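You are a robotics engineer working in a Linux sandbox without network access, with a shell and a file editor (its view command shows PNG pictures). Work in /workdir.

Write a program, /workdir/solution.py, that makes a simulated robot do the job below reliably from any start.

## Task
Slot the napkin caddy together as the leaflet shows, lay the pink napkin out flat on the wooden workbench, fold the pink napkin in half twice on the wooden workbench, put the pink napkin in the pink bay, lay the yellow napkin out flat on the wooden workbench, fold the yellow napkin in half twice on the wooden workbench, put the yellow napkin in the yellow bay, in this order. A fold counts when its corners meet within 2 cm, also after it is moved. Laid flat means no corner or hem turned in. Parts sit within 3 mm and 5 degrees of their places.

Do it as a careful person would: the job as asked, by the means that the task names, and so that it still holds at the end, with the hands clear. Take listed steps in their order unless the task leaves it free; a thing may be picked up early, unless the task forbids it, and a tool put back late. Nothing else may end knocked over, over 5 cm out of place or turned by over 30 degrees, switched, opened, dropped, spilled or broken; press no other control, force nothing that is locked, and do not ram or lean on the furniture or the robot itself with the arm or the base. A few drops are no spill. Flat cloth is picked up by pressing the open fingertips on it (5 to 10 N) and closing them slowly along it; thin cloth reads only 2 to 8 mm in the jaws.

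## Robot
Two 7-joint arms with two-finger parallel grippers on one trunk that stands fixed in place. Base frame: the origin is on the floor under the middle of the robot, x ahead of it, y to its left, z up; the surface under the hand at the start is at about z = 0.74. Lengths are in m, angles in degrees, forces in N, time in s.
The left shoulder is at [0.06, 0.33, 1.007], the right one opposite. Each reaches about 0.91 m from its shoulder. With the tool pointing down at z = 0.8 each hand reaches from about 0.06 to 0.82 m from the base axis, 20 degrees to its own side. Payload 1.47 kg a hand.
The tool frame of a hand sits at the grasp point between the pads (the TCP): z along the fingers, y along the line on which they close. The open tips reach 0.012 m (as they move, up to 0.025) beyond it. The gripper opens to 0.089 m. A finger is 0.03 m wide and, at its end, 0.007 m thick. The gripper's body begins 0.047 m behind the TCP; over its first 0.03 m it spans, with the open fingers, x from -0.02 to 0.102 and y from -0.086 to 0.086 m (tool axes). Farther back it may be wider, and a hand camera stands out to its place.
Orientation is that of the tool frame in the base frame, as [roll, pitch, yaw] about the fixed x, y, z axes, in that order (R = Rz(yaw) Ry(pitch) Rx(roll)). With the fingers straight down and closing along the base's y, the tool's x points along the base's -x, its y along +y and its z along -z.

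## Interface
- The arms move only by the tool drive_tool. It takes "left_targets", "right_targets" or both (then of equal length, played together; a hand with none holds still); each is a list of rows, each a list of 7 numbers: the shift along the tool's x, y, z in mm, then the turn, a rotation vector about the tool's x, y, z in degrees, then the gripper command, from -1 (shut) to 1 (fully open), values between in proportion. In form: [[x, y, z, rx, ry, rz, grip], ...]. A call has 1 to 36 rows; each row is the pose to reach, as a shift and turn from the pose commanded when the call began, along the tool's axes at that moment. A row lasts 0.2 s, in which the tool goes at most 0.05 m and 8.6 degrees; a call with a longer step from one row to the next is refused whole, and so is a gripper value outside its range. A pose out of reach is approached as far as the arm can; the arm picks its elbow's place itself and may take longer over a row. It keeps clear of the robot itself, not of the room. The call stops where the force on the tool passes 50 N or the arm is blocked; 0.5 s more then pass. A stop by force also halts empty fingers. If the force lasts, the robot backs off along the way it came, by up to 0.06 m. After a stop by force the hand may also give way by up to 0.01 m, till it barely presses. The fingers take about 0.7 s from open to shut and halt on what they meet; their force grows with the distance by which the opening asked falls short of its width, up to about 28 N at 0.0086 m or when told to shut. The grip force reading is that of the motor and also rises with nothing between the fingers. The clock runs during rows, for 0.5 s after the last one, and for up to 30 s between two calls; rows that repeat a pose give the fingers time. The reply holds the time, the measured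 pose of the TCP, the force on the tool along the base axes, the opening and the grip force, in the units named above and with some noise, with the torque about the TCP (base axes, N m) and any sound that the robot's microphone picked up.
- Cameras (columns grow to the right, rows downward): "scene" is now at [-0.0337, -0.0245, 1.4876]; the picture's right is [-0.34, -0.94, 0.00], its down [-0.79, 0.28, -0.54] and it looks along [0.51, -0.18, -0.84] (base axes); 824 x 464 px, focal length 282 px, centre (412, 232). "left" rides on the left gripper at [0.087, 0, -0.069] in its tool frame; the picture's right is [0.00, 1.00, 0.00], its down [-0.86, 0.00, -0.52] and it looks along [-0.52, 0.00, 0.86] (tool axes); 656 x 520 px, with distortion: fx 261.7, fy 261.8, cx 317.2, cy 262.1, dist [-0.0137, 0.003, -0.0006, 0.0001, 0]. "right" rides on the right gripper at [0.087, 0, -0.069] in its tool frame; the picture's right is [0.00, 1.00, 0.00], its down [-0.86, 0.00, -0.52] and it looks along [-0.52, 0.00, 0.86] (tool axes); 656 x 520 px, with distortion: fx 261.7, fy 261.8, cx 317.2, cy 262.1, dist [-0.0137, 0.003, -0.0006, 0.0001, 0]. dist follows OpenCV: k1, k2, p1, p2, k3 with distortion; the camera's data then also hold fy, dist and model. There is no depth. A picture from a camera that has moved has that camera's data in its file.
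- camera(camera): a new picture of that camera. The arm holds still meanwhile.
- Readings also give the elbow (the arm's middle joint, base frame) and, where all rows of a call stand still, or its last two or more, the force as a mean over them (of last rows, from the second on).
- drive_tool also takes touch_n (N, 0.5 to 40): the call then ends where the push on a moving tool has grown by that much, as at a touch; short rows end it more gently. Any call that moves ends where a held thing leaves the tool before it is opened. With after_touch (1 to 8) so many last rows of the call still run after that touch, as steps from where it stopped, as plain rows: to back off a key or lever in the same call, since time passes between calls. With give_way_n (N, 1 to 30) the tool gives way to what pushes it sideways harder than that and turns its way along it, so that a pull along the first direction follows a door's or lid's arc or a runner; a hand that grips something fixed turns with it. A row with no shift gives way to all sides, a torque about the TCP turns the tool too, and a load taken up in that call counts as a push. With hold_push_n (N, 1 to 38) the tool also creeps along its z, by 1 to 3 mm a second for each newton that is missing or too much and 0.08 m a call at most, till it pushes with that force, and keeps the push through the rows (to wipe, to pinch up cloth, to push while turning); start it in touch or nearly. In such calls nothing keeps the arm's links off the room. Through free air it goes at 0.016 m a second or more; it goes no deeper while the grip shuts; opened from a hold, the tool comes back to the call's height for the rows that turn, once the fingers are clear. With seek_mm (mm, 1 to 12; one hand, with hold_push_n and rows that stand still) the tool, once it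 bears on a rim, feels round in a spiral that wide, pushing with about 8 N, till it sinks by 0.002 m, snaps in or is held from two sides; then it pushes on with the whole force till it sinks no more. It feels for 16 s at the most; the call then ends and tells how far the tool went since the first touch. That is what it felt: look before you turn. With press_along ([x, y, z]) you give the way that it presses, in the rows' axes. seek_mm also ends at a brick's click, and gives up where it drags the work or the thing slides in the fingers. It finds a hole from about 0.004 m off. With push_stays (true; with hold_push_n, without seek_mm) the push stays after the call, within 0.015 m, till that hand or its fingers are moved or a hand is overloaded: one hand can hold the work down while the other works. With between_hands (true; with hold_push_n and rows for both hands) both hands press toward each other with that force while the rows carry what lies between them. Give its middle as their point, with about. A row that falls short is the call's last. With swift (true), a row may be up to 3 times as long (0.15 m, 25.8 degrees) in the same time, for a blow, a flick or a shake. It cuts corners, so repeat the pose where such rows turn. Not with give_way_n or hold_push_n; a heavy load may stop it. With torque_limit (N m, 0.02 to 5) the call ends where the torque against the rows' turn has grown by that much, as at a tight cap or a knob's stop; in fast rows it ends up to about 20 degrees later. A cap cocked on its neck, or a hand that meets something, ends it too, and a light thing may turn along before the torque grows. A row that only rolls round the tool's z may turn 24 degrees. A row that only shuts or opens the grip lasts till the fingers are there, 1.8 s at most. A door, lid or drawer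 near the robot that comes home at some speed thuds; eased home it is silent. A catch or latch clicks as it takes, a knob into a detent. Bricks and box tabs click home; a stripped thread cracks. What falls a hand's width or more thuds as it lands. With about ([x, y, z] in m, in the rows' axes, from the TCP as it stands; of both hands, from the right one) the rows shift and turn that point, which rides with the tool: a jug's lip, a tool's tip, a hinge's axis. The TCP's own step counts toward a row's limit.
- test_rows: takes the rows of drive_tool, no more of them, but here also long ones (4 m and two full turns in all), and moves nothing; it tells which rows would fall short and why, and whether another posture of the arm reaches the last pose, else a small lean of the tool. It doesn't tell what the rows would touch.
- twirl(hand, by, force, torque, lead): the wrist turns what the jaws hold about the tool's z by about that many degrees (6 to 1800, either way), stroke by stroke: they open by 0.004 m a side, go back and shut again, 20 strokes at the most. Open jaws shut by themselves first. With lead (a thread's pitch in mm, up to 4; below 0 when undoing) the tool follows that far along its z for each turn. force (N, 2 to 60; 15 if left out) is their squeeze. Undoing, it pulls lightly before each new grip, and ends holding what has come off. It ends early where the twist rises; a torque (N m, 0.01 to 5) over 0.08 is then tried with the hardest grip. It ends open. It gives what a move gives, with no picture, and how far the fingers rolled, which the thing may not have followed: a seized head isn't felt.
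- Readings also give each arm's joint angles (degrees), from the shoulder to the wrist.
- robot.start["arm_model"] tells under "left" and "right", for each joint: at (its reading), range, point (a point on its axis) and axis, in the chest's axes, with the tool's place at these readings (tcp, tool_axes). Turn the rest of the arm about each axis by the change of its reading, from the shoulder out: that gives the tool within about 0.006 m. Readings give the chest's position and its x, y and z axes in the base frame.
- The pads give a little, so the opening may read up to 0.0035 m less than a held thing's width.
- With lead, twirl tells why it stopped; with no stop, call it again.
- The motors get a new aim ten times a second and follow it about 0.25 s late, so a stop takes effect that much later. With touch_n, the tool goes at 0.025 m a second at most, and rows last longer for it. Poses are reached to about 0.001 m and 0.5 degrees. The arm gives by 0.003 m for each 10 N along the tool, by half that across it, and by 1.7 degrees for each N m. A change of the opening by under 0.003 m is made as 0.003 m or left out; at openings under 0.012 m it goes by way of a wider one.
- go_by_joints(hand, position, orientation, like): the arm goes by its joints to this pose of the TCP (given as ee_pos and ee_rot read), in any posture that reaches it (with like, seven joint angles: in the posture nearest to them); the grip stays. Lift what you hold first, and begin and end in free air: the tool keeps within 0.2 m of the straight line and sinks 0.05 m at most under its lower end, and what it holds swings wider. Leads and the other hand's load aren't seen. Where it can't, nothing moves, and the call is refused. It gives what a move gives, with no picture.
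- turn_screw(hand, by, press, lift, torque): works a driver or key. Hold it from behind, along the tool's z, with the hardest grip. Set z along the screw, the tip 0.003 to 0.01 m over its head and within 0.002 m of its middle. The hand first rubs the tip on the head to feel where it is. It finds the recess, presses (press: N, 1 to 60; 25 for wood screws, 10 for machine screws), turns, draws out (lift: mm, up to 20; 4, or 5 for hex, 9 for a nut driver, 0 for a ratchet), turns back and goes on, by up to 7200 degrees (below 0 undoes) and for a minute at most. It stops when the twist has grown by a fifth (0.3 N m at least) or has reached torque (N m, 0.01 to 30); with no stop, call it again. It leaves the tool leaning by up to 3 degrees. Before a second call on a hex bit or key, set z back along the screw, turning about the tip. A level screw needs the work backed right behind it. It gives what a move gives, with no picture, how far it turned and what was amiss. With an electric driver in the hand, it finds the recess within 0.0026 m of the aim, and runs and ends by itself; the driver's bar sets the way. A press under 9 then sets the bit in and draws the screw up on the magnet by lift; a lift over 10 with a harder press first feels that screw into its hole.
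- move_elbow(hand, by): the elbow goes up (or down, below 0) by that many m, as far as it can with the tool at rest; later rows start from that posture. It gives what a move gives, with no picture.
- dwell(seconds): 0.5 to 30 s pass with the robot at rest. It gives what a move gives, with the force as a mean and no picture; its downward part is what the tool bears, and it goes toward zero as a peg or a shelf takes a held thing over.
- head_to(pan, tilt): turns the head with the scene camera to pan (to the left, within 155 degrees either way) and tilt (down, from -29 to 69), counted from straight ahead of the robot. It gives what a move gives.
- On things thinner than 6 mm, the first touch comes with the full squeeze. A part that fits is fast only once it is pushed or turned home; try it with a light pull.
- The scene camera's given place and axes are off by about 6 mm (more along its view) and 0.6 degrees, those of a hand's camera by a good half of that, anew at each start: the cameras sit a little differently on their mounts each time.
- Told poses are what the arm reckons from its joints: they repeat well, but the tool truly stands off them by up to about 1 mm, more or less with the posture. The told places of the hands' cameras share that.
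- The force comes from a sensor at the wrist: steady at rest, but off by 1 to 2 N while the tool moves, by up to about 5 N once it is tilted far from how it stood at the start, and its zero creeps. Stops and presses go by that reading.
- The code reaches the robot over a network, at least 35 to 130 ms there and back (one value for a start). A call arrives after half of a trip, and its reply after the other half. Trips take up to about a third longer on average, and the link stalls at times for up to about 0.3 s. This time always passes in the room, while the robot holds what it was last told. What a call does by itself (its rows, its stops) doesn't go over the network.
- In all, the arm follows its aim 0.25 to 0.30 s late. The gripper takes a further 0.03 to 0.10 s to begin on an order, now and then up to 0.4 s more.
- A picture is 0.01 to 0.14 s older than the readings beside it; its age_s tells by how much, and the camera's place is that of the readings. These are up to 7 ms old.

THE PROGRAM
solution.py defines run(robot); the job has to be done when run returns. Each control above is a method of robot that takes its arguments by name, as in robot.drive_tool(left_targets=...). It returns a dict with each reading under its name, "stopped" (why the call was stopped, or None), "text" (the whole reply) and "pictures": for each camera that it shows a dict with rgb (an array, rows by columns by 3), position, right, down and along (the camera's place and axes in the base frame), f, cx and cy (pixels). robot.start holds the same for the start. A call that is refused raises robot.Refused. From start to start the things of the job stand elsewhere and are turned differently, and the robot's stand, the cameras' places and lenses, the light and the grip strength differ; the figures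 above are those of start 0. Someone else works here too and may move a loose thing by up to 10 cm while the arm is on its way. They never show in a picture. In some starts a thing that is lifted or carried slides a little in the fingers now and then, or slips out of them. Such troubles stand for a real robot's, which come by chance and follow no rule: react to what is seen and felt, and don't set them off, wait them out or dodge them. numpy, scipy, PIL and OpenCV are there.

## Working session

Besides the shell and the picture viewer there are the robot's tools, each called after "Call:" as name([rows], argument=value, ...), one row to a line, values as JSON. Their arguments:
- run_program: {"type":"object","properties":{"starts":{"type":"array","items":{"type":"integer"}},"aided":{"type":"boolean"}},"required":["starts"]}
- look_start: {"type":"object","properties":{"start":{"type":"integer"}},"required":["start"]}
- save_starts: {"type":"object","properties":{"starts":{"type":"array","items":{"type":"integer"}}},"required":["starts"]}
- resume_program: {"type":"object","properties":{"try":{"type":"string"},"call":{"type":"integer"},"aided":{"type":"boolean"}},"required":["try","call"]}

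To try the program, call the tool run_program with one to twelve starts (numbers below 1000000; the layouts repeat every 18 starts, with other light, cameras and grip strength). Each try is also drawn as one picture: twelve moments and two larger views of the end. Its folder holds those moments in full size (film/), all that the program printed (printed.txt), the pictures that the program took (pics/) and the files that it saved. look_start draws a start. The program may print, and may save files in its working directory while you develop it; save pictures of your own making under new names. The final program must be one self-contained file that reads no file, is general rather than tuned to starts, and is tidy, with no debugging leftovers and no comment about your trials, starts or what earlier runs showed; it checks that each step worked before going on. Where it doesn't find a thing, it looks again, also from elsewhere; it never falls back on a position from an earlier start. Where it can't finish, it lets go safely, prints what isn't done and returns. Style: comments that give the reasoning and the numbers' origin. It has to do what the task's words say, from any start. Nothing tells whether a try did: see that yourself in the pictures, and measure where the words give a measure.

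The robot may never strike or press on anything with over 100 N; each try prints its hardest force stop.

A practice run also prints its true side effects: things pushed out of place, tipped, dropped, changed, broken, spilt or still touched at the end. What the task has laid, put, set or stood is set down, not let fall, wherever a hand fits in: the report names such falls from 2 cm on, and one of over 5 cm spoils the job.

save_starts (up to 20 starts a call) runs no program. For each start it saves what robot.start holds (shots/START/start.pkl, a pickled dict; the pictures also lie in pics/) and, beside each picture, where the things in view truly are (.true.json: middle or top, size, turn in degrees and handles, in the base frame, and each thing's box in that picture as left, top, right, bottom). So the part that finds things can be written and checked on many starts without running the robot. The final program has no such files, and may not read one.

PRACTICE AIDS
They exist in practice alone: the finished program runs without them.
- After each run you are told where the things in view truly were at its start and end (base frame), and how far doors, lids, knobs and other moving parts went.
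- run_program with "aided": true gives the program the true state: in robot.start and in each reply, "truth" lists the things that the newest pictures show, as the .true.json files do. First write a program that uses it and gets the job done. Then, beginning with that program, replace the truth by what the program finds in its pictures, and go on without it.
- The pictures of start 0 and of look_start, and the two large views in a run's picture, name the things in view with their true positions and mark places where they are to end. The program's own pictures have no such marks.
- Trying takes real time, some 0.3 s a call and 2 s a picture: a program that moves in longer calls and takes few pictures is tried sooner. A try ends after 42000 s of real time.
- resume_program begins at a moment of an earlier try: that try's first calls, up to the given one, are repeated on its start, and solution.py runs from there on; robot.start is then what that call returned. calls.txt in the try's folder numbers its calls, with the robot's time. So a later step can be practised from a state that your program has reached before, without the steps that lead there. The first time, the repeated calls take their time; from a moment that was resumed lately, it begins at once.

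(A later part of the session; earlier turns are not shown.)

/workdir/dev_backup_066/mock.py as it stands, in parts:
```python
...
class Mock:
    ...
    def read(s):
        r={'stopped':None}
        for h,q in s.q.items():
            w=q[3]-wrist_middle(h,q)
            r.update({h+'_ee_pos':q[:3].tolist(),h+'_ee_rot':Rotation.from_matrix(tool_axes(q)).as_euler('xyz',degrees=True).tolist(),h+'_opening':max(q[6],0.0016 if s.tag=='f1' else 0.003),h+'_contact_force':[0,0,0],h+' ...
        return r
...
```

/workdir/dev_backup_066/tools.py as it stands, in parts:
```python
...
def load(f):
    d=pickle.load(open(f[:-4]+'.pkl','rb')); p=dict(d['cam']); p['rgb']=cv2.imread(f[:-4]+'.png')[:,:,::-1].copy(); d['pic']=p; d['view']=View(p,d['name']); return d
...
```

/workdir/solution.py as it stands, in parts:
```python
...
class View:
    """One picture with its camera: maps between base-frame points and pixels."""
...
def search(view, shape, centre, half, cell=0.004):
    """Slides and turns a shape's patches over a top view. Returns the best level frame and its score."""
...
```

Call:
run_program(starts=[204,205,206,207,208,209,210,211,212,213,214,215], aided=false)

```text
start 204: the program ran to its end; ended at 2561 s after 1487 calls; force stops 0; side effects: none; picture: runs/066_start204/film.png
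truly, at the start (base frame, m): caddy side middle [0.48, -0.504, 0.762], turned -81.0 degrees; caddy side middle [0.472, -0.454, 0.762], turned 99.0 degrees; caddy end board middle [0.598, -0.053, 0.776], turned -76.0 degrees; caddy end board middle [0.656, -0.038, 0.776], turned -76.0 degrees; caddy divider middle [0.714, -0.023, 0.796], turned -76.0 degrees; pink napkin middle [0.404, 0.313, 0.758], its own corners [[0.383, 0.335, 0.741], [0.336, 0.262, 0.744], [0.456, 0.229, 0.741], [0.469, 0.423, 0.738]], 35% lying open; wooden workbench top [0.648, -0.36, 0.74], turned -90.0 degrees; pink bay top [0.389, -0.29, 0.748], turned -90.0 degrees; yellow napkin middle [0.631, 0.215, 0.756], its own corners [[0.659, 0.316, 0.742], [0.635, 0.251, 0.741], [0.581, 0.11, 0.741], [0.583, 0.24, 0.744]], 26% lying open; yellow bay top [0.556, -0.29, 0.748], turned -90.0 degrees; napkin caddy middle [0.473, -0.29, 0.756], turned -90.0 degrees; board tray middle [0.656, -0.038, 0.751], turned -76.0 degrees; narrow tray middle [0.476, -0.479, 0.747], turned -81.0 degrees
truly, at the end (base frame, m): caddy side middle [0.474, -0.377, 0.764], turned -90.0 degrees; caddy side middle [0.474, -0.203, 0.764], turned 90.0 degrees; caddy end board middle [0.307, -0.292, 0.778], turned -90.0 degrees; caddy end board middle [0.641, -0.289, 0.778], turned -90.0 degrees; caddy divider middle [0.474, -0.291, 0.798], turned -90.0 degrees; pink napkin middle [0.393, -0.293, 0.751], its own corners [[0.457, -0.354, 0.749], [0.448, -0.356, 0.759], [0.447, -0.348, 0.767], [0.458, -0.35, 0.749]], 27% lying open; wooden workbench top [0.648, -0.36, 0.74], turned -90.0 degrees; pink bay top [0.39, -0.29, 0.748], turned -90.0 degrees; yellow napkin middle [0.557, -0.285, 0.751], its own corners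 [[0.5, -0.225, 0.758], [0.495, -0.229, 0.748], [0.495, -0.224, 0.749], [0.497, -0.222, 0.752]], 25% lying open; yellow bay top [0.557, -0.29, 0.748], turned -90.0 degrees; narrow tray middle [0.476, -0.479, 0.747], turned -81.0 degrees; napkin caddy middle [0.474, -0.29, 0.756], turned -90.0 degrees
Starting this napkin over: the hem of the pink napkin could not be gripped.
Starting this napkin over: the second fold of the pink napkin is uneven.

start 205: the program ran to its end; ended at 1887 s after 1051 calls; force stops 0; side effects: none; picture: runs/066_start205/film.png
truly, at the start (base frame, m): caddy side middle [0.512, -0.466, 0.762], turned -80.0 degrees; caddy side middle [0.504, -0.417, 0.762], turned 100.0 degrees; caddy end board middle [0.614, 0.0, 0.776], turned -82.0 degrees; caddy end board middle [0.673, 0.009, 0.776], turned -82.0 degrees; caddy divider middle [0.733, 0.018, 0.796], turned -82.0 degrees; pink napkin middle [0.356, 0.361, 0.758], its own corners [[0.328, 0.359, 0.741], [0.326, 0.279, 0.742], [0.413, 0.398, 0.74], [0.335, 0.44, 0.741]], 26% lying open; wooden workbench top [0.648, -0.31, 0.74], turned -90.0 degrees; pink bay top [0.389, -0.24, 0.748], turned -90.0 degrees; yellow napkin middle [0.626, 0.293, 0.754], its own corners [[0.63, 0.404, 0.741], [0.603, 0.331, 0.741], [0.621, 0.192, 0.741], [0.606, 0.198, 0.757]], 28% lying open; yellow bay top [0.556, -0.24, 0.748], turned -90.0 degrees; napkin caddy middle [0.473, -0.24, 0.756], turned -90.0 degrees; board tray middle [0.673, 0.009, 0.751], turned -82.0 degrees; narrow tray middle [0.508, -0.442, 0.747], turned -80.0 degrees; leaflet middle [0.907, -0.062, 0.873], turned -87.0 degrees
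truly, at the end (base frame, m): caddy side middle [0.474, -0.327, 0.764], turned -90.0 degrees; caddy side middle [0.474, -0.153, 0.764], turned 90.0 degrees; caddy end board middle [0.306, -0.241, 0.778], turned -90.0 degrees; caddy end board middle [0.641, -0.24, 0.778], turned -90.0 degrees; caddy divider middle [0.473, -0.241, 0.798], turned -90.0 degrees; pink napkin middle [0.391, -0.239, 0.751], its own corners [[0.45, -0.297, 0.756], [0.454, -0.298, 0.752], [0.455, -0.296, 0.751], [0.445, -0.293, 0.765]], 26% lying open; wooden workbench top [0.648, -0.31, 0.74], turned -90.0 degrees; pink bay top [0.39, -0.24, 0.748], turned -90.0 degrees; yellow napkin middle [0.552, -0.236, 0.751], its own corners [[0.497, -0.175, 0.757], [0.491, -0.181, 0.749], [0.491, -0.175, 0.751], [0.493, -0.173, 0.756]], 26% lying open; yellow bay top [0.557, -0.24, 0.748], turned -90.0 degrees; narrow tray middle [0.508, -0.441, 0.747], turned -80.0 degrees
Starting this napkin over: the corners of the folded yellow napkin stand apart.

start 206: the program ran to its end; ended at 2010 s after 1138 calls; force stops 0; side effects: none; picture: runs/066_start206/film.png
truly, at the start (base frame, m): caddy side middle [0.443, -0.466, 0.762], turned -78.0 degrees; caddy side middle [0.433, -0.417, 0.762], turned 102.0 degrees; caddy end board middle [0.518, 0.023, 0.776], turned -87.0 degrees; caddy end board middle [0.578, 0.026, 0.776], turned -87.0 degrees; caddy divider middle [0.638, 0.029, 0.796], turned -87.0 degrees; pink napkin middle [0.339, 0.346, 0.754], its own corners [[0.312, 0.355, 0.741], [0.309, 0.287, 0.741], [0.407, 0.301, 0.741], [0.34, 0.477, 0.731]], 35% lying open; wooden workbench top [0.598, -0.31, 0.74], turned -90.0 degrees; pink bay top [0.315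, -0.21, 0.748], turned -95.0 degrees; yellow napkin middle [0.577, 0.254, 0.753], its own corners [[0.659, 0.335, 0.749], [0.598, 0.313, 0.741], [0.474, 0.14, 0.742], [0.606, 0.238, 0.751]], 26% lying open; yellow bay top [0.481, -0.224, 0.748], turned -95.0 degrees; napkin caddy middle [0.398, -0.217, 0.756], turned -95.0 degrees; board tray middle [0.578, 0.026, 0.751], turned -87.0 degrees; narrow tray middle [0.438, -0.442, 0.747], turned -78.0 degrees; leaflet middle [0.82, -0.124, 0.873], turned -93.0 degrees
truly, at the end (base frame, m): caddy side middle [0.391, -0.304, 0.764], turned -95.0 degrees; caddy side middle [0.406, -0.13, 0.764], turned 85.0 degrees; caddy end board middle [0.232, -0.204, 0.778], turned -95.0 degrees; caddy end board middle [0.565, -0.23, 0.778], turned -95.0 degrees; caddy divider middle [0.399, -0.217, 0.798], turned -95.0 degrees; pink napkin middle [0.319, -0.212, 0.752], its own corners [[0.375, -0.279, 0.75], [0.375, -0.274, 0.749], [0.363, -0.278, 0.763], [0.365, -0.281, 0.755]], 27% lying open; pink bay top [0.315, -0.21, 0.748], turned -95.0 degrees; yellow napkin middle [0.478, -0.22, 0.751], its own corners [[0.419, -0.16, 0.749], [0.428, -0.159, 0.762], [0.423, -0.154, 0.752], [0.423, -0.157, 0.749]], 26% lying open; yellow bay top [0.481, -0.224, 0.748], turned -95.0 degrees; narrow tray middle [0.438, -0.442, 0.747], turned -78.0 degrees; napkin caddy middle [0.398, -0.217, 0.756], turned -95.0 degrees

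start 207: the program ran to its end; ended at 3563 s after 1978 calls; force stops 0; side effects: none; picture: runs/066_start207/film.png
truly, at the start (base frame, m): caddy side middle [0.468, -0.451, 0.762], turned -93.0 degrees; caddy side middle [0.471, -0.401, 0.762], turned 87.0 degrees; caddy end board middle [0.564, -0.002, 0.776], turned -86.0 degrees; caddy end board middle [0.623, 0.002, 0.776], turned -86.0 degrees; caddy divider middle [0.683, 0.005, 0.796], turned -86.0 degrees; pink napkin middle [0.346, 0.275, 0.758], its own corners [[0.335, 0.306, 0.741], [0.301, 0.245, 0.743], [0.395, 0.231, 0.741], [0.406, 0.343, 0.741]], 25% lying open; wooden workbench top [0.598, -0.31, 0.74], turned -90.0 degrees; pink bay top [0.471, -0.232, 0.748], turned -88.0 degrees; yellow napkin middle [0.566, 0.237, 0.751], its own corners [[0.641, 0.334, 0.742], [0.584, 0.298, 0.741], [0.451, 0.143, 0.741], [0.645, 0.198, 0.742]], 34% lying open; yellow bay top [0.637, -0.224, 0.748], turned -88.0 degrees; napkin caddy middle [0.554, -0.228, 0.756], turned -88.0 degrees; narrow tray middle [0.469, -0.426, 0.747], turned -93.0 degrees; board tray middle [0.623, 0.002, 0.751], turned -86.0 degrees; leaflet middle [0.865, -0.081, 0.873], turned -92.0 degrees
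truly, at the end (base frame, m): caddy side middle [0.558, -0.315, 0.764], turned -87.0 degrees; caddy side middle [0.551, -0.141, 0.764], turned 93.0 degrees; caddy end board middle [0.388, -0.236, 0.778], turned -88.0 degrees; caddy end board middle [0.722, -0.22, 0.778], turned -88.0 degrees; caddy divider middle [0.555, -0.228, 0.798], turned -88.0 degrees; pink napkin middle [0.475, -0.235, 0.752], its own corners [[0.535, -0.295, 0.756], [0.54, -0.29, 0.75], [0.541, -0.292, 0.749], [0.532, -0.292, 0.756]], 27% lying open; pink bay top [0.471, -0.232, 0.748], turned -88.0 degrees; yellow napkin middle [0.636, -0.219, 0.752], its own corners [[0.574, -0.159, 0.749], [0.578, -0.156, 0.754], [0.577, -0.163, 0.753], [0.586, -0.173, 0.748]], 27% lying open; narrow tray middle [0.469, -0.426, 0.747], turned -93.0 degrees
Starting this napkin over: the hem of the pink napkin could not be gripped.
Starting this napkin over: the second fold of the pink napkin is uneven.
Starting this napkin over: the second fold of the pink napkin is uneven.
Starting this napkin over: the yellow napkin could not be gripped at the bench's edge.

start 208: the program ran to its end; ended at 1439 s after 822 calls; force stops 0; side effects: none; picture: runs/066_start208/film.png
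truly, at the start (base frame, m): caddy side middle [0.427, -0.446, 0.762], turned -88.0 degrees; caddy side middle [0.425, -0.396, 0.762], turned 92.0 degrees; caddy end board middle [0.55, 0.02, 0.776], turned -109.0 degrees; caddy end board middle [0.607, 0.0, 0.776], turned -109.0 degrees; caddy divider middle [0.663, -0.02, 0.796], turned -109.0 degrees; pink napkin middle [0.345, 0.291, 0.758], its own corners [[0.329, 0.295, 0.741], [0.32, 0.224, 0.741], [0.42, 0.267, 0.74], [0.342, 0.423, 0.741]], 35% lying open; wooden workbench top [0.598, -0.31, 0.74], turned -90.0 degrees; pink bay top [0.34, -0.24, 0.748], turned -90.0 degrees; yellow napkin middle [0.61, 0.264, 0.756], its own corners [[0.662, 0.373, 0.759], [0.615, 0.306, 0.741], [0.519, 0.169, 0.741], [0.662, 0.263, 0.754]], 25% lying open; yellow bay top [0.507, -0.24, 0.748], turned -90.0 degrees; napkin caddy middle [0.423, -0.24, 0.756], turned -90.0 degrees; board tray middle [0.607, 0.0, 0.751], turned -109.0 degrees; narrow tray middle [0.426, -0.421, 0.747], turned -88.0 degrees
truly, at the end (base frame, m): caddy side middle [0.424, -0.327, 0.764], turned -90.0 degrees; caddy side middle [0.423, -0.153, 0.764], turned 90.0 degrees; caddy end board middle [0.256, -0.241, 0.778], turned -90.0 degrees; caddy end board middle [0.59, -0.24, 0.778], turned -90.0 degrees; caddy divider middle [0.423, -0.24, 0.798], turned -90.0 degrees; pink napkin middle [0.346, -0.245, 0.751], its own corners [[0.4, -0.307, 0.754], [0.411, -0.299, 0.749], [0.41, -0.306, 0.75], [0.408, -0.305, 0.754]], 25% lying open; wooden workbench top [0.598, -0.31, 0.74], turned -90.0 degrees; pink bay top [0.34, -0.24, 0.748], turned -90.0 degrees; yellow napkin middle [0.505, -0.235, 0.752], its own corners [[0.447, -0.171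, 0.749], [0.441, -0.184, 0.749], [0.447, -0.176, 0.753], [0.446, -0.18, 0.75]], 26% lying open; yellow bay top [0.507, -0.24, 0.748], turned -90.0 degrees; narrow tray middle [0.426, -0.422, 0.747], turned -89.0 degrees; napkin caddy middle [0.423, -0.24, 0.756], turned -90.0 degrees

start 209: the program ran to its end; ended at 3163 s after 1734 calls; force stops 0; side effects: none; picture: runs/066_start209/film.png
truly, at the start (base frame, m): caddy side middle [0.468, -0.49, 0.762], turned -90.0 degrees; caddy side middle [0.468, -0.44, 0.762], turned 90.0 degrees; caddy end board middle [0.571, -0.029, 0.776], turned -89.0 degrees; caddy end board middle [0.631, -0.028, 0.776], turned -89.0 degrees; caddy divider middle [0.691, -0.028, 0.796], turned -89.0 degrees; pink napkin middle [0.283, 0.268, 0.763], its own corners [[0.307, 0.266, 0.751], [0.271, 0.194, 0.745], [0.341, 0.222, 0.741], [0.336, 0.329, 0.741]], 21% lying open; wooden workbench top [0.598, -0.36, 0.74], turned -90.0 degrees; pink bay top [0.482, -0.282, 0.748], turned 93.0 degrees; yellow napkin middle [0.485, 0.229, 0.752], its own corners [[0.556, 0.327, 0.752], [0.521, 0.268, 0.741], [0.389, 0.121, 0.741], [0.485, 0.282, 0.756]], 30% lying open; yellow bay top [0.316, -0.29, 0.748], turned 93.0 degrees; napkin caddy middle [0.399, -0.286, 0.756], turned 93.0 degrees; board tray middle [0.631, -0.028, 0.751], turned -89.0 degrees; narrow tray middle [0.468, -0.465, 0.747], turned -90.0 degrees
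truly, at the end (base frame, m): caddy side middle [0.403, -0.374, 0.764], turned -87.0 degrees; caddy side middle [0.395, -0.2, 0.764], turned 93.0 degrees; caddy end board middle [0.566, -0.278, 0.778], turned -87.0 degrees; caddy end board middle [0.232, -0.297, 0.778], turned -87.0 degrees; caddy divider middle [0.399, -0.286, 0.798], turned -87.0 degrees; pink napkin middle [0.478, -0.277, 0.752], its own corners [[0.415, -0.222, 0.749], [0.431, -0.226, 0.752], [0.416, -0.219, 0.755], [0.416, -0.225, 0.754]], 26% lying open; pink bay top [0.482, -0.283, 0.748], turned 93.0 degrees; yellow napkin middle [0.317, -0.291, 0.752], its own corners [[0.385, -0.343, 0.753], [0.374, -0.352, 0.749], [0.377, -0.349, 0.756], [0.374, -0.348, 0.761]], 27% lying open; yellow bay top [0.316, -0.291, 0.748], turned 93.0 degrees; narrow tray middle [0.468, -0.465, 0.747], turned -90.0 degrees; napkin caddy middle [0.399, -0.287, 0.756], turned 93.0 degrees
Starting this napkin over: the hem of the yellow napkin could not be gripped.
Starting this napkin over: the hem of the yellow napkin could not be gripped.
Starting this napkin over: the first fold of the yellow napkin is uneven.

start 210: the program ran to its end; ended at 1447 s after 828 calls; force stops 0; side effects: none; picture: runs/066_start210/film.png
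truly, at the start (base frame, m): caddy side middle [0.412, -0.651, 0.762], turned -91.0 degrees; caddy side middle [0.414, -0.601, 0.762], turned 89.0 degrees; caddy end board middle [0.543, -0.17, 0.776], turned -90.0 degrees; caddy end board middle [0.603, -0.17, 0.776], turned -90.0 degrees; caddy divider middle [0.663, -0.17, 0.796], turned -90.0 degrees; pink napkin middle [0.377, 0.083, 0.758], its own corners [[0.348, 0.072, 0.741], [0.3, 0.033, 0.742], [0.385, 0.015, 0.741], [0.453, 0.19, 0.742]], 31% lying open; wooden workbench top [0.598, -0.51, 0.74], turned -90.0 degrees; pink bay top [0.366, -0.399, 0.748], turned -102.0 degrees; yellow napkin middle [0.571, 0.121, 0.756], its own corners [[0.608, 0.228, 0.753], [0.58, 0.17, 0.741], [0.482, 0.016, 0.741], [0.56, 0.151, 0.777]], 22% lying open; yellow bay top [0.53, -0.433, 0.748], turned -102.0 degrees; napkin caddy middle [0.448, -0.416, 0.756], turned -102.0 degrees; board tray middle [0.603, -0.17, 0.751], turned -90.0 degrees; narrow tray middle [0.413, -0.626, 0.747], turned -91.0 degrees
truly, at the end (base frame, m): caddy side middle [0.431, -0.502, 0.764], turned -102.0 degrees; caddy side middle [0.467, -0.331, 0.764], turned 78.0 degrees; caddy end board middle [0.285, -0.383, 0.778], turned -102.0 degrees; caddy end board middle [0.612, -0.45, 0.778], turned -102.0 degrees; caddy divider middle [0.448, -0.417, 0.798], turned -102.0 degrees; pink napkin middle [0.372, -0.41, 0.751], its own corners [[0.418, -0.481, 0.749], [0.42, -0.482, 0.749], [0.416, -0.484, 0.758], [0.413, -0.477, 0.757]], 26% lying open; wooden workbench top [0.598, -0.51, 0.74], turned -90.0 degrees; pink bay top [0.367, -0.399, 0.748], turned -102.0 degrees; yellow napkin middle [0.529, -0.422, 0.751], its own corners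 [[0.48, -0.351, 0.751], [0.484, -0.35, 0.752], [0.481, -0.353, 0.753], [0.476, -0.354, 0.749]], 26% lying open; narrow tray middle [0.413, -0.626, 0.747], turned -91.0 degrees; napkin caddy middle [0.449, -0.416, 0.756], turned -102.0 degrees

start 211: the program ran to its end; ended at 2792 s after 1527 calls; force stops 0; side effects: none; picture: runs/066_start211/film.png
truly, at the start (base frame, m): caddy side middle [0.496, -0.418, 0.762], turned -95.0 degrees; caddy side middle [0.5, -0.368, 0.762], turned 85.0 degrees; caddy end board middle [0.596, 0.027, 0.776], turned -78.0 degrees; caddy end board middle [0.654, 0.04, 0.776], turned -78.0 degrees; caddy divider middle [0.713, 0.052, 0.796], turned -78.0 degrees; pink napkin middle [0.358, 0.397, 0.757], its own corners [[0.323, 0.418, 0.741], [0.324, 0.327, 0.744], [0.426, 0.416, 0.741], [0.366, 0.498, 0.741]], 27% lying open; wooden workbench top [0.648, -0.26, 0.74], turned -90.0 degrees; pink bay top [0.389, -0.19, 0.748], turned -90.0 degrees; yellow napkin middle [0.614, 0.359, 0.761], its own corners [[0.634, 0.469, 0.753], [0.629, 0.394, 0.741], [0.556, 0.257, 0.741], [0.614, 0.412, 0.778]], 23% lying open; yellow bay top [0.556, -0.19, 0.748], turned -90.0 degrees; napkin caddy middle [0.473, -0.19, 0.756], turned -90.0 degrees; board tray middle [0.654, 0.04, 0.751], turned -78.0 degrees; narrow tray middle [0.498, -0.393, 0.747], turned -95.0 degrees
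truly, at the end (base frame, m): caddy side middle [0.474, -0.277, 0.764], turned -90.0 degrees; caddy side middle [0.474, -0.103, 0.764], turned 90.0 degrees; caddy end board middle [0.307, -0.191, 0.778], turned -90.0 degrees; caddy end board middle [0.641, -0.19, 0.778], turned -90.0 degrees; caddy divider middle [0.474, -0.191, 0.798], turned -90.0 degrees; pink napkin middle [0.394, -0.192, 0.752], its own corners [[0.458, -0.249, 0.753], [0.459, -0.248, 0.749], [0.448, -0.256, 0.758], [0.448, -0.257, 0.756]], 26% lying open; wooden workbench top [0.648, -0.26, 0.74], turned -90.0 degrees; pink bay top [0.39, -0.19, 0.748], turned -90.0 degrees; yellow napkin middle [0.552, -0.188, 0.752], its own corners [[0.491, -0.126, 0.751], [0.492, -0.128, 0.75], [0.489, -0.129, 0.749], [0.493, -0.132, 0.748]], 27% lying open; yellow bay top [0.557, -0.19, 0.748], turned -90.0 degrees; narrow tray middle [0.498, -0.393, 0.747], turned -95.0 degrees
Starting this napkin over: the pink napkin could not be gripped at the bench's edge.

start 212: the program ran to its end; ended at 3668 s after 1978 calls; force stops 0; side effects: none; picture: runs/066_start212/film.png
truly, at the start (base frame, m): caddy side middle [0.517, -0.445, 0.762], turned -89.0 degrees; caddy side middle [0.517, -0.395, 0.762], turned 91.0 degrees; caddy end board middle [0.648, 0.022, 0.776], turned -103.0 degrees; caddy end board middle [0.706, 0.008, 0.776], turned -103.0 degrees; caddy divider middle [0.765, -0.005, 0.796], turned -103.0 degrees; pink napkin middle [0.451, 0.324, 0.758], its own corners [[0.44, 0.317, 0.744], [0.382, 0.256, 0.751], [0.488, 0.257, 0.741], [0.531, 0.432, 0.741]], 36% lying open; wooden workbench top [0.698, -0.31, 0.74], turned -90.0 degrees; pink bay top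 [0.439, -0.24, 0.748], turned -90.0 degrees; yellow napkin middle [0.725, 0.288, 0.755], its own corners [[0.774, 0.382, 0.755], [0.74, 0.326, 0.741], [0.639, 0.191, 0.741], [0.768, 0.342, 0.785]], 25% lying open; yellow bay top [0.606, -0.24, 0.748], turned -90.0 degrees; napkin caddy middle [0.523, -0.24, 0.756], turned -90.0 degrees; narrow tray middle [0.517, -0.42, 0.747], turned -89.0 degrees; board tray middle [0.706, 0.008, 0.751], turned -103.0 degrees
truly, at the end (base frame, m): caddy side middle [0.524, -0.327, 0.764], turned -90.0 degrees; caddy side middle [0.524, -0.153, 0.764], turned 90.0 degrees; caddy end board middle [0.357, -0.241, 0.778], turned -90.0 degrees; caddy end board middle [0.691, -0.241, 0.778], turned -90.0 degrees; caddy divider middle [0.524, -0.241, 0.798], turned -90.0 degrees; pink napkin middle [0.443, -0.241, 0.752], its own corners [[0.494, -0.308, 0.752], [0.505, -0.302, 0.749], [0.494, -0.309, 0.749], [0.492, -0.309, 0.751]], 27% lying open; wooden workbench top [0.698, -0.31, 0.74], turned -90.0 degrees; pink bay top [0.44, -0.24, 0.748], turned -90.0 degrees; yellow napkin middle [0.603, -0.241, 0.751], its own corners [[0.538, -0.184, 0.749], [0.543, -0.182, 0.749], [0.544, -0.178, 0.754], [0.549, -0.18, 0.763]], 26% lying open; narrow tray middle [0.517, -0.422, 0.747], turned -89.0 degrees
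Starting this napkin over: the pink napkin could not be gripped at the bench's edge.

start 213: the program ran to its end; ended at 1698 s after 954 calls; force stops 0; side effects: none; picture: runs/066_start213/film.png
truly, at the start (base frame, m): caddy side middle [0.482, -0.497, 0.762], turned -90.0 degrees; caddy side middle [0.482, -0.447, 0.762], turned 90.0 degrees; caddy end board middle [0.57, -0.039, 0.776], turned -90.0 degrees; caddy end board middle [0.63, -0.039, 0.776], turned -90.0 degrees; caddy divider middle [0.69, -0.039, 0.796], turned -90.0 degrees; pink napkin middle [0.375, 0.245, 0.764], its own corners [[0.355, 0.245, 0.741], [0.325, 0.181, 0.743], [0.38, 0.2, 0.741], [0.388, 0.342, 0.741]], 19% lying open; wooden workbench top [0.648, -0.36, 0.74], turned -90.0 degrees; pink bay top [0.389, -0.29, 0.748], turned -90.0 degrees; yellow napkin middle [0.615, 0.284, 0.76], its own corners [[0.643, 0.381, 0.741], [0.617, 0.324, 0.741], [0.561, 0.173, 0.741], [0.643, 0.338, 0.776]], 21% lying open; yellow bay top [0.556, -0.29, 0.748], turned -90.0 degrees; napkin caddy middle [0.473, -0.29, 0.756], turned -90.0 degrees; narrow tray middle [0.482, -0.472, 0.747], turned -90.0 degrees; board tray middle [0.63, -0.039, 0.751], turned -90.0 degrees
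truly, at the end (base frame, m): caddy side middle [0.474, -0.377, 0.764], turned -90.0 degrees; caddy side middle [0.474, -0.203, 0.764], turned 90.0 degrees; caddy end board middle [0.307, -0.291, 0.778], turned -90.0 degrees; caddy end board middle [0.641, -0.291, 0.778], turned -90.0 degrees; caddy divider middle [0.473, -0.29, 0.798], turned -90.0 degrees; pink napkin middle [0.394, -0.294, 0.751], its own corners [[0.459, -0.353, 0.749], [0.449, -0.361, 0.749], [0.45, -0.358, 0.75], [0.447, -0.353, 0.751]], 27% lying open; wooden workbench top [0.648, -0.36, 0.74], turned -90.0 degrees; pink bay top [0.39, -0.29, 0.748], turned -90.0 degrees; yellow napkin middle [0.55, -0.287, 0.751], its own corners [[0.496, -0.234, 0.762], [0.488, -0.227, 0.751], [0.49, -0.222, 0.751], [0.492, -0.226, 0.754]], 27% lying open; yellow bay top [0.557, -0.29, 0.748], turned -90.0 degrees; narrow tray middle [0.482, -0.473, 0.747], turned -90.0 degrees; napkin caddy middle [0.474, -0.29, 0.756], turned -90.0 degrees
Starting this napkin over: the second fold of the yellow napkin is uneven.

start 214: the program ran to its end; ended at 2677 s after 1484 calls; force stops 0; side effects: none; picture: runs/066_start214/film.png
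truly, at the start (base frame, m): caddy side middle [0.464, -0.469, 0.762], turned -84.0 degrees; caddy side middle [0.459, -0.419, 0.762], turned 96.0 degrees; caddy end board middle [0.541, -0.022, 0.776], turned -80.0 degrees; caddy end board middle [0.6, -0.012, 0.776], turned -80.0 degrees; caddy divider middle [0.659, -0.001, 0.796], turned -80.0 degrees; pink napkin middle [0.344, 0.329, 0.76], its own corners [[0.316, 0.347, 0.741], [0.279, 0.285, 0.742], [0.377, 0.278, 0.74], [0.373, 0.424, 0.741]], 28% lying open; wooden workbench top [0.598, -0.31, 0.74], turned -90.0 degrees; pink bay top [0.339, -0.24, 0.748], turned -90.0 degrees; yellow napkin middle [0.544, 0.315, 0.753], its own corners [[0.552, 0.43, 0.769], [0.538, 0.368, 0.741], [0.48, 0.197, 0.755], [0.605, 0.344, 0.741]], 30% lying open; yellow bay top [0.506, -0.24, 0.748], turned -90.0 degrees; napkin caddy middle [0.423, -0.24, 0.756], turned -90.0 degrees; board tray middle [0.6, -0.012, 0.751], turned -80.0 degrees; narrow tray middle [0.462, -0.444, 0.747], turned -84.0 degrees
truly, at the end (base frame, m): caddy side middle [0.422, -0.328, 0.764], turned -90.0 degrees; caddy side middle [0.423, -0.154, 0.764], turned 90.0 degrees; caddy end board middle [0.255, -0.242, 0.778], turned -90.0 degrees; caddy end board middle [0.589, -0.24, 0.778], turned -90.0 degrees; caddy divider middle [0.422, -0.242, 0.798], turned -90.0 degrees; pink napkin middle [0.34, -0.243, 0.751], its own corners [[0.405, -0.304, 0.752], [0.398, -0.304, 0.755], [0.398, -0.305, 0.759], [0.404, -0.3, 0.749]], 27% lying open; wooden workbench top [0.598, -0.31, 0.74], turned -90.0 degrees; pink bay top [0.338, -0.241, 0.748], turned -90.0 degrees; yellow napkin middle [0.504, -0.237, 0.752], its own corners [[0.437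, -0.182, 0.749], [0.441, -0.18, 0.749], [0.446, -0.179, 0.751], [0.445, -0.177, 0.755]], 26% lying open; yellow bay top [0.505, -0.241, 0.748], turned -90.0 degrees; narrow tray middle [0.462, -0.444, 0.747], turned -84.0 degrees; napkin caddy middle [0.422, -0.241, 0.756], turned -90.0 degrees
Starting this napkin over: the corners of the folded pink napkin stand apart.

start 215: the program ran to its end; ended at 1361 s after 769 calls; force stops 0; side effects: none; picture: runs/066_start215/film.png
truly, at the start (base frame, m): caddy side middle [0.419, -0.454, 0.762], turned -86.0 degrees; caddy side middle [0.415, -0.404, 0.762], turned 94.0 degrees; caddy end board middle [0.547, 0.009, 0.776], turned -90.0 degrees; caddy end board middle [0.607, 0.009, 0.776], turned -90.0 degrees; caddy divider middle [0.667, 0.009, 0.796], turned -90.0 degrees; pink napkin middle [0.35, 0.296, 0.756], its own corners [[0.349, 0.317, 0.741], [0.338, 0.249, 0.741], [0.425, 0.206, 0.742], [0.384, 0.396, 0.741]], 29% lying open; wooden workbench top [0.598, -0.31, 0.74], turned -90.0 degrees; pink bay top [0.339, -0.24, 0.748], turned -90.0 degrees; yellow napkin middle [0.605, 0.267, 0.752], its own corners [[0.632, 0.382, 0.758], [0.611, 0.313, 0.741], [0.525, 0.181, 0.769], [0.682, 0.284, 0.741]], 30% lying open; yellow bay top [0.506, -0.24, 0.748], turned -90.0 degrees; napkin caddy middle [0.423, -0.24, 0.756], turned -90.0 degrees; board tray middle [0.607, 0.009, 0.751], turned -90.0 degrees; narrow tray middle [0.417, -0.429, 0.747], turned -86.0 degrees; leaflet middle [0.856, -0.084, 0.873], turned -83.0 degrees
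truly, at the end (base frame, m): caddy side middle [0.423, -0.327, 0.764], turned -90.0 degrees; caddy side middle [0.423, -0.153, 0.764], turned 90.0 degrees; caddy end board middle [0.256, -0.242, 0.778], turned -90.0 degrees; caddy end board middle [0.59, -0.24, 0.778], turned -90.0 degrees; caddy divider middle [0.422, -0.24, 0.798], turned -90.0 degrees; pink napkin middle [0.342, -0.242, 0.752], its own corners [[0.405, -0.3, 0.75], [0.404, -0.297, 0.749], [0.395, -0.307, 0.757], [0.395, -0.309, 0.752]], 27% lying open; wooden workbench top [0.598, -0.31, 0.74], turned -90.0 degrees; pink bay top [0.339, -0.24, 0.748], turned -90.0 degrees; yellow napkin middle [0.504, -0.237, 0.751], its own corners [[0.449, -0.176, 0.764], [0.445, -0.181, 0.749], [0.443, -0.176, 0.749], [0.443, -0.176, 0.754]], 27% lying open; yellow bay top [0.506, -0.241, 0.748], turned -90.0 degrees; narrow tray middle [0.417, -0.429, 0.747], turned -86.0 degrees; napkin caddy middle [0.423, -0.24, 0.756], turned -90.0 degrees
```

```bash
cd /workdir && cmp solution.py dev/solution_066.py && cat > dev/m66.py <<'EOF'
import numpy as np, itertools
# start: caddy (x,y,turn), sides, end boards, divider, pink corners, yellow corners
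D={
204:((.474,-.29,-90),[(.474,-.377),(.474,-.203)],[(.307,-.292),(.641,-.289)],(.474,-.291),[[0.457,-0.354,0.749],[0.448,-0.356,0.759],[0.447,-0.348,0.767],[0.458,-0.35,0.749]],[[0.5,-0.225,0.758],[0.495,-0.229,0.748],[0.495,-0.224,0.749],[0.497,-0.222,0.752]]),
205:((.4735,-.24,-90),[(.474,-.327),(.474,-.153)],[(.306,-.241),(.641,-.24)],(.473,-.241),[[0.45,-0.297,0.756],[0.454,-0.298,0.752],[0.455,-0.296,0.751],[0.445,-0.293,0.765]],[[0.497,-0.175,0.757],[0.491,-0.181,0.749],[0.491,-0.175,0.751],[0.493,-0.173,0.756]]),
206:((.398,-.217,-95),[(.391,-.304),(.406,-.13)],[(.232,-.204),(.565,-.23)],(.399,-.217),[[0.375,-0.279,0.75],[0.375,-0.274,0.749],[0.363,-0.278,0.763],[0.365,-0.281,0.755]],[[0.419,-0.16,0.749],[0.428,-0.159,0.762],[0.423,-0.154,0.752],[0.423,-0.157,0.749]]),
207:((.554,-.228,-87.5),[(.558,-.315),(.551,-.141)],[(.388,-.236),(.722,-.22)],(.555,-.228),[[0.535,-0.295,0.756],[0.54,-0.29,0.75],[0.541,-0.292,0.749],[0.532,-0.292,0.756]],[[0.574,-0.159,0.749],[0.578,-0.156,0.754],[0.577,-0.163,0.753],[0.586,-0.173,0.748]]),
208:((.423,-.24,-90),[(.424,-.327),(.423,-.153)],[(.256,-.241),(.59,-.24)],(.423,-.24),[[0.4,-0.307,0.754],[0.411,-0.299,0.749],[0.41,-0.306,0.75],[0.408,-0.305,0.754]],[[0.447,-0.171,0.749],[0.441,-0.184,0.749],[0.447,-0.176,0.753],[0.446,-0.18,0.75]]),
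209:((.399,-.287,-87),[(.403,-.374),(.395,-.2)],[(.232,-.297),(.566,-.278)],(.399,-.286),[[0.415,-0.222,0.749],[0.431,-0.226,0.752],[0.416,-0.219,0.755],[0.416,-0.225,0.754]],[[0.385,-0.343,0.753],[0.374,-0.352,0.749],[0.377,-0.349,0.756],[0.374,-0.348,0.761]]),
210:((.449,-.416,-102),[(.431,-.502),(.467,-.331)],[(.285,-.383),(.612,-.45)],(.448,-.417),[[0.418,-0.481,0.749],[0.42,-0.482,0.749],[0.416,-0.484,0.758],[0.413,-0.477,0.757]],[[0.48,-0.351,0.751],[0.484,-0.35,0.752],[0.481,-0.353,0.753],[0.476,-0.354,0.749]]),
211:((.4735,-.19,-90),[(.474,-.277),(.474,-.103)],[(.307,-.191),(.641,-.19)],(.474,-.191),[[0.458,-0.249,0.753],[0.459,-0.248,0.749],[0.448,-0.256,0.758],[0.448,-0.257,0.756]],[[0.491,-0.126,0.751],[0.492,-0.128,0.75],[0.489,-0.129,0.749],[0.493,-0.132,0.748]]),
212:((.5235,-.24,-90),[(.524,-.327),(.524,-.153)],[(.357,-.241),(.691,-.241)],(.524,-.241),[[0.494,-0.308,0.752],[0.505,-0.302,0.749],[0.494,-0.309,0.749],[0.492,-0.309,0.751]],[[0.538,-0.184,0.749],[0.543,-0.182,0.749],[0.544,-0.178,0.754],[0.549,-0.18,0.763]]),
213:((.474,-.29,-90),[(.474,-.377),(.474,-.203)],[(.307,-.291),(.641,-.291)],(.473,-.29),[[0.459,-0.353,0.749],[0.449,-0.361,0.749],[0.45,-0.358,0.75],[0.447,-0.353,0.751]],[[0.496,-0.234,0.762],[0.488,-0.227,0.751],[0.49,-0.222,0.751],[0.492,-0.226,0.754]]),
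214:((.422,-.241,-90),[(.422,-.328),(.423,-.154)],[(.255,-.242),(.589,-.24)],(.422,-.242),[[0.405,-0.304,0.752],[0.398,-0.304,0.755],[0.398,-0.305,0.759],[0.404,-0.3,0.749]],[[0.437,-0.182,0.749],[0.441,-0.18,0.749],[0.446,-0.179,0.751],[0.445,-0.177,0.755]]),
215:((.423,-.24,-90),[(.423,-.327),(.423,-.153)],[(.256,-.242),(.59,-.24)],(.422,-.24),[[0.405,-0.3,0.75],[0.404,-0.297,0.749],[0.395,-0.307,0.757],[0.395,-0.309,0.752]],[[0.449,-0.176,0.764],[0.445,-0.181,0.749],[0.443,-0.176,0.749],[0.443,-0.176,0.754]]),
}
for s,(c,S,E,V,P,Y) in D.items():
    a=np.radians(c[2]+90); R=np.array([[np.cos(a),-np.sin(a)],[np.sin(a),np.cos(a)]])
    off=[1000*np.linalg.norm((np.array(p)-c[:2])@R-t) for p,t in zip(S+E+[V],[(0,-.087),(0,.087),(-.167,0),(.167,0),(0,0)])]
    f=lambda C,k:max(1000*np.linalg.norm(np.subtract(p,q)[:k]) for p,q in itertools.combinations(C,2))
    print(s,'parts off max %.1f mm'%max(off),'| pink 3D %.1f (level %.1f) | yellow 3D %.1f (level %.1f)'%(f(P,3),f(P,2),f(Y,3),f(Y,2)))
EOF
python3 dev/m66.py; ls runs/066_start204; ls runs/066_start204/pics | tail -8; ls -la --time-style=full-iso runs/066_start2*/film.png | awk '{print $7,$9}'
```

```text
204 parts off max 2.0 mm | pink 3D 21.4 (level 11.7) | yellow 3D 11.9 (level 7.3)
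205 parts off max 1.1 mm | pink 3D 17.5 (level 10.4) | yellow 3D 11.7 (level 8.5)
206 parts off max 1.7 mm | pink 3D 18.9 (level 12.6) | yellow 3D 15.8 (level 9.1)
207 parts off max 1.4 mm | pink 3D 11.4 (level 9.0) | yellow 3D 19.7 (level 18.8)
208 parts off max 1.0 mm | pink 3D 14.5 (level 13.6) | yellow 3D 14.3 (level 14.3)
209 parts off max 1.3 mm | pink 3D 16.8 (level 16.6) | yellow 3D 14.8 (level 14.2)
210 parts off max 1.8 mm | pink 3D 11.7 (level 8.6) | yellow 3D 9.4 (level 8.9)
211 parts off max 1.1 mm | pink 3D 16.3 (level 14.2) | yellow 3D 7.0 (level 6.3)
212 parts off max 1.1 mm | pink 3D 14.9 (level 14.8) | yellow 3D 18.2 (level 11.7)
213 parts off max 1.0 mm | pink 3D 12.8 (level 12.8) | yellow 3D 17.3 (level 13.4)
214 parts off max 1.0 mm | pink 3D 12.7 (level 7.8) | yellow 3D 11.2 (level 9.5)
215 parts off max 2.0 mm | pink 3D 15.7 (level 15.0) | yellow 3D 16.3 (level 6.4)
calls.txt
film
film.png
pics
printed.txt
solution.py
970_left.json
970_left.png
974_left.json
974_left.png
976_left.json
976_left.png
985_left.json
985_left.png
00:00:00.000000000 runs/066_start204/film.png
00:00:00.000000000 runs/066_start205/film.png
00:00:00.000000000 runs/066_start206/film.png
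00:00:00.000000000 runs/066_start207/film.png
00:00:00.000000000 runs/066_start208/film.png
00:00:00.000000000 runs/066_start209/film.png
00:00:00.000000000 runs/066_start210/film.png
00:00:00.000000000 runs/066_start211/film.png
00:00:00.000000000 runs/066_start212/film.png
00:00:00.000000000 runs/066_start213/film.png
00:00:00.000000000 runs/066_start214/film.png
00:00:00.000000000 runs/066_start215/film.png
```

View /workdir/runs/066_start204/film.png

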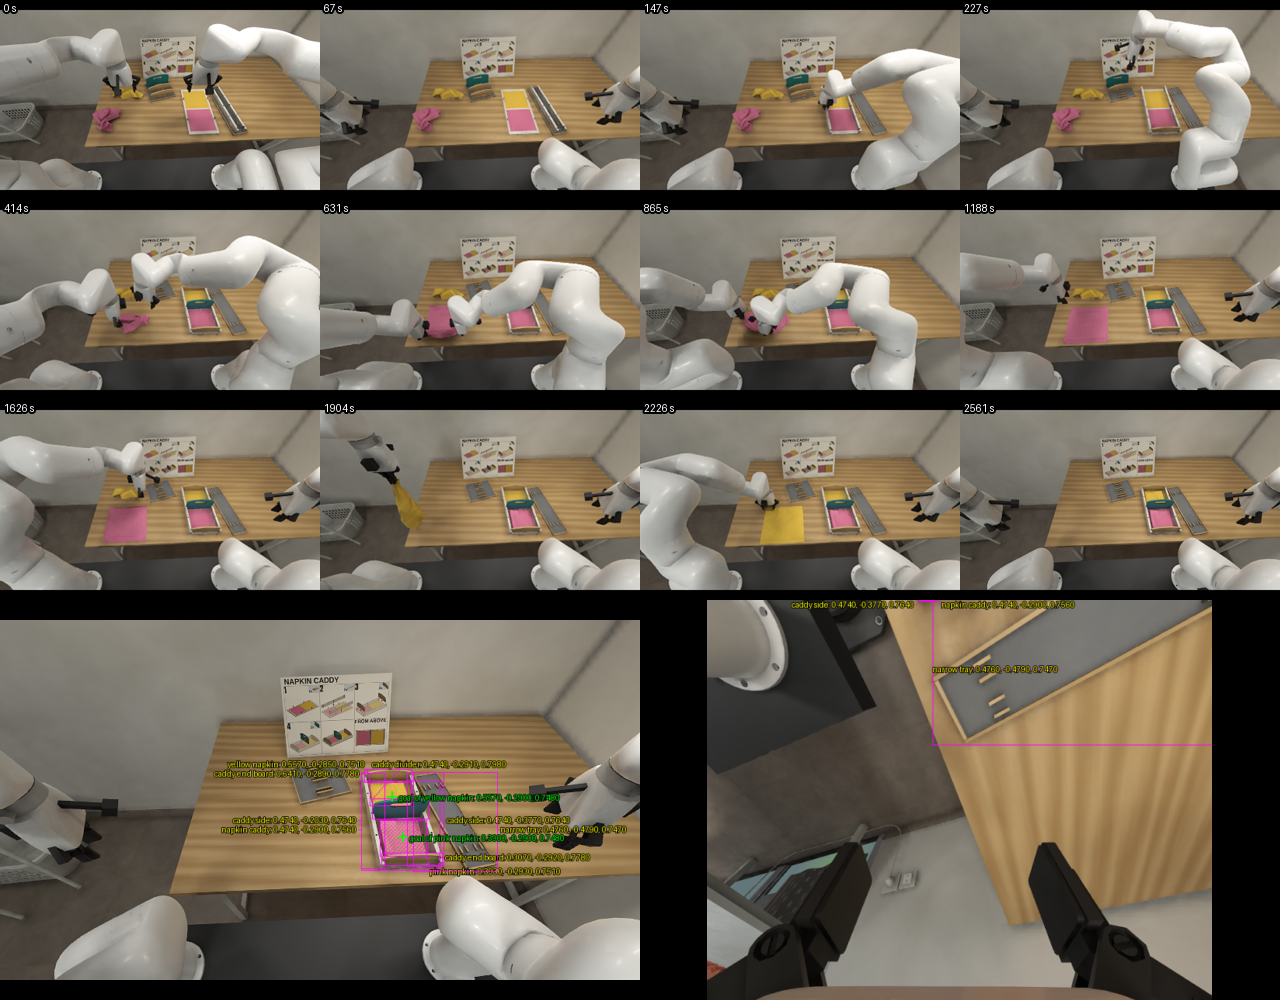

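```bash
cd /workdir && cat runs/066_start204/pics/970_left.json; echo; cat > dev/v66.py <<'EOF'
import glob,json,re,pickle,numpy as np,cv2
__name__='x'; exec(open('/workdir/solution.py').read())
def pics(run):
    out=[]
    for f in glob.glob(run+'/pics/*.json'):
        if 'true' in f: continue
        m=re.search(r'/(\d+)_(\w+)\.json',f); d=json.load(open(f)); out.append((int(m[1]),m[2],d,f[:-5]+'.png'))
    return sorted(out,key=lambda p:p[:2])
def view(p,mount=np.zeros(6)):
    return View(dict(p[2],rgb=cv2.imread(p[3])[:,:,::-1].copy()),p[1],mount)
H=lambda p:p[2]['position'][2]-0.74
def stages(run):
    P=pics(run); res=[]
    def is_(i,cam,h,n=1): return all(0<=j<len(P) and P[j][1]==cam and abs(H(P[j])-h)<0.002 for j in range(i,i+n))
    for i in range(len(P)):
        if is_(i,'right',0.24,3) and not is_(i+1,'right',0.24,3):
            b=max(j for j in range(i) if is_(j,'left',0.175,3))
            l=max(j for j in range(b) if is_(j,'left',0.17,4))
            res.append(dict(flat=P[l-1],strip=P[l+4],square=P[b-1],bench=P[b:b+3],bay=P[i-1],st=P[i:i+3]))
    return P,res
EOF
cat > /tmp/a.py <<'EOF'
exec(open('/workdir/dev/v66.py').read())
for s in range(204,216):
    P,res=stages(f'runs/066_start{s}'); print(s,len(P),[[r[k][0] for k in ('flat','strip','square','bay')] for r in res])
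EOF
python3 /tmp/a.py
```

```text
{"position": [0.439, 0.3173, 0.9101], "right": [-0.9984, 0.0563, -0.0006], "down": [0.0554, 0.9862, 0.1558], "along": [0.0094, 0.1556, -0.9878], "f": 261.7, "cx": 317.2, "cy": 262.1, "fy": 261.8, "dist": [-0.0137, 0.003, -0.0006, 0.0001, 0], "model": "radial", "age_s": 0.027}
204 159 [[1049, 1077, 1103, 1153], [1447, 1474, 1502, 1551]]
205 122 [[471, 499, 519, 570], [1013, 1040, 1060, 1109]]
206 121 [[484, 513, 533, 585], [1100, 1128, 1148, 1197]]
207 204 [[1244, 1271, 1290, 1340], [1954, 1981, 2000, 2049]]
208 101 [[549, 577, 597, 648], [777, 805, 825, 875]]
209 175 [[601, 629, 649, 699], [1704, 1733, 1753, 1802]]
210 102 [[486, 514, 535, 588], [783, 811, 832, 882]]
211 164 [[1129, 1157, 1176, 1225], [1499, 1527, 1546, 1593]]
212 188 [[1034, 1062, 1081, 1132]]
213 115 [[338, 367, 388, 452], [905, 933, 952, 1011]]
214 150 [[845, 872, 892, 942], [1454, 1481, 1501, 1549]]
215 96 [[428, 456, 476, 529], [723, 751, 771, 820]]
```

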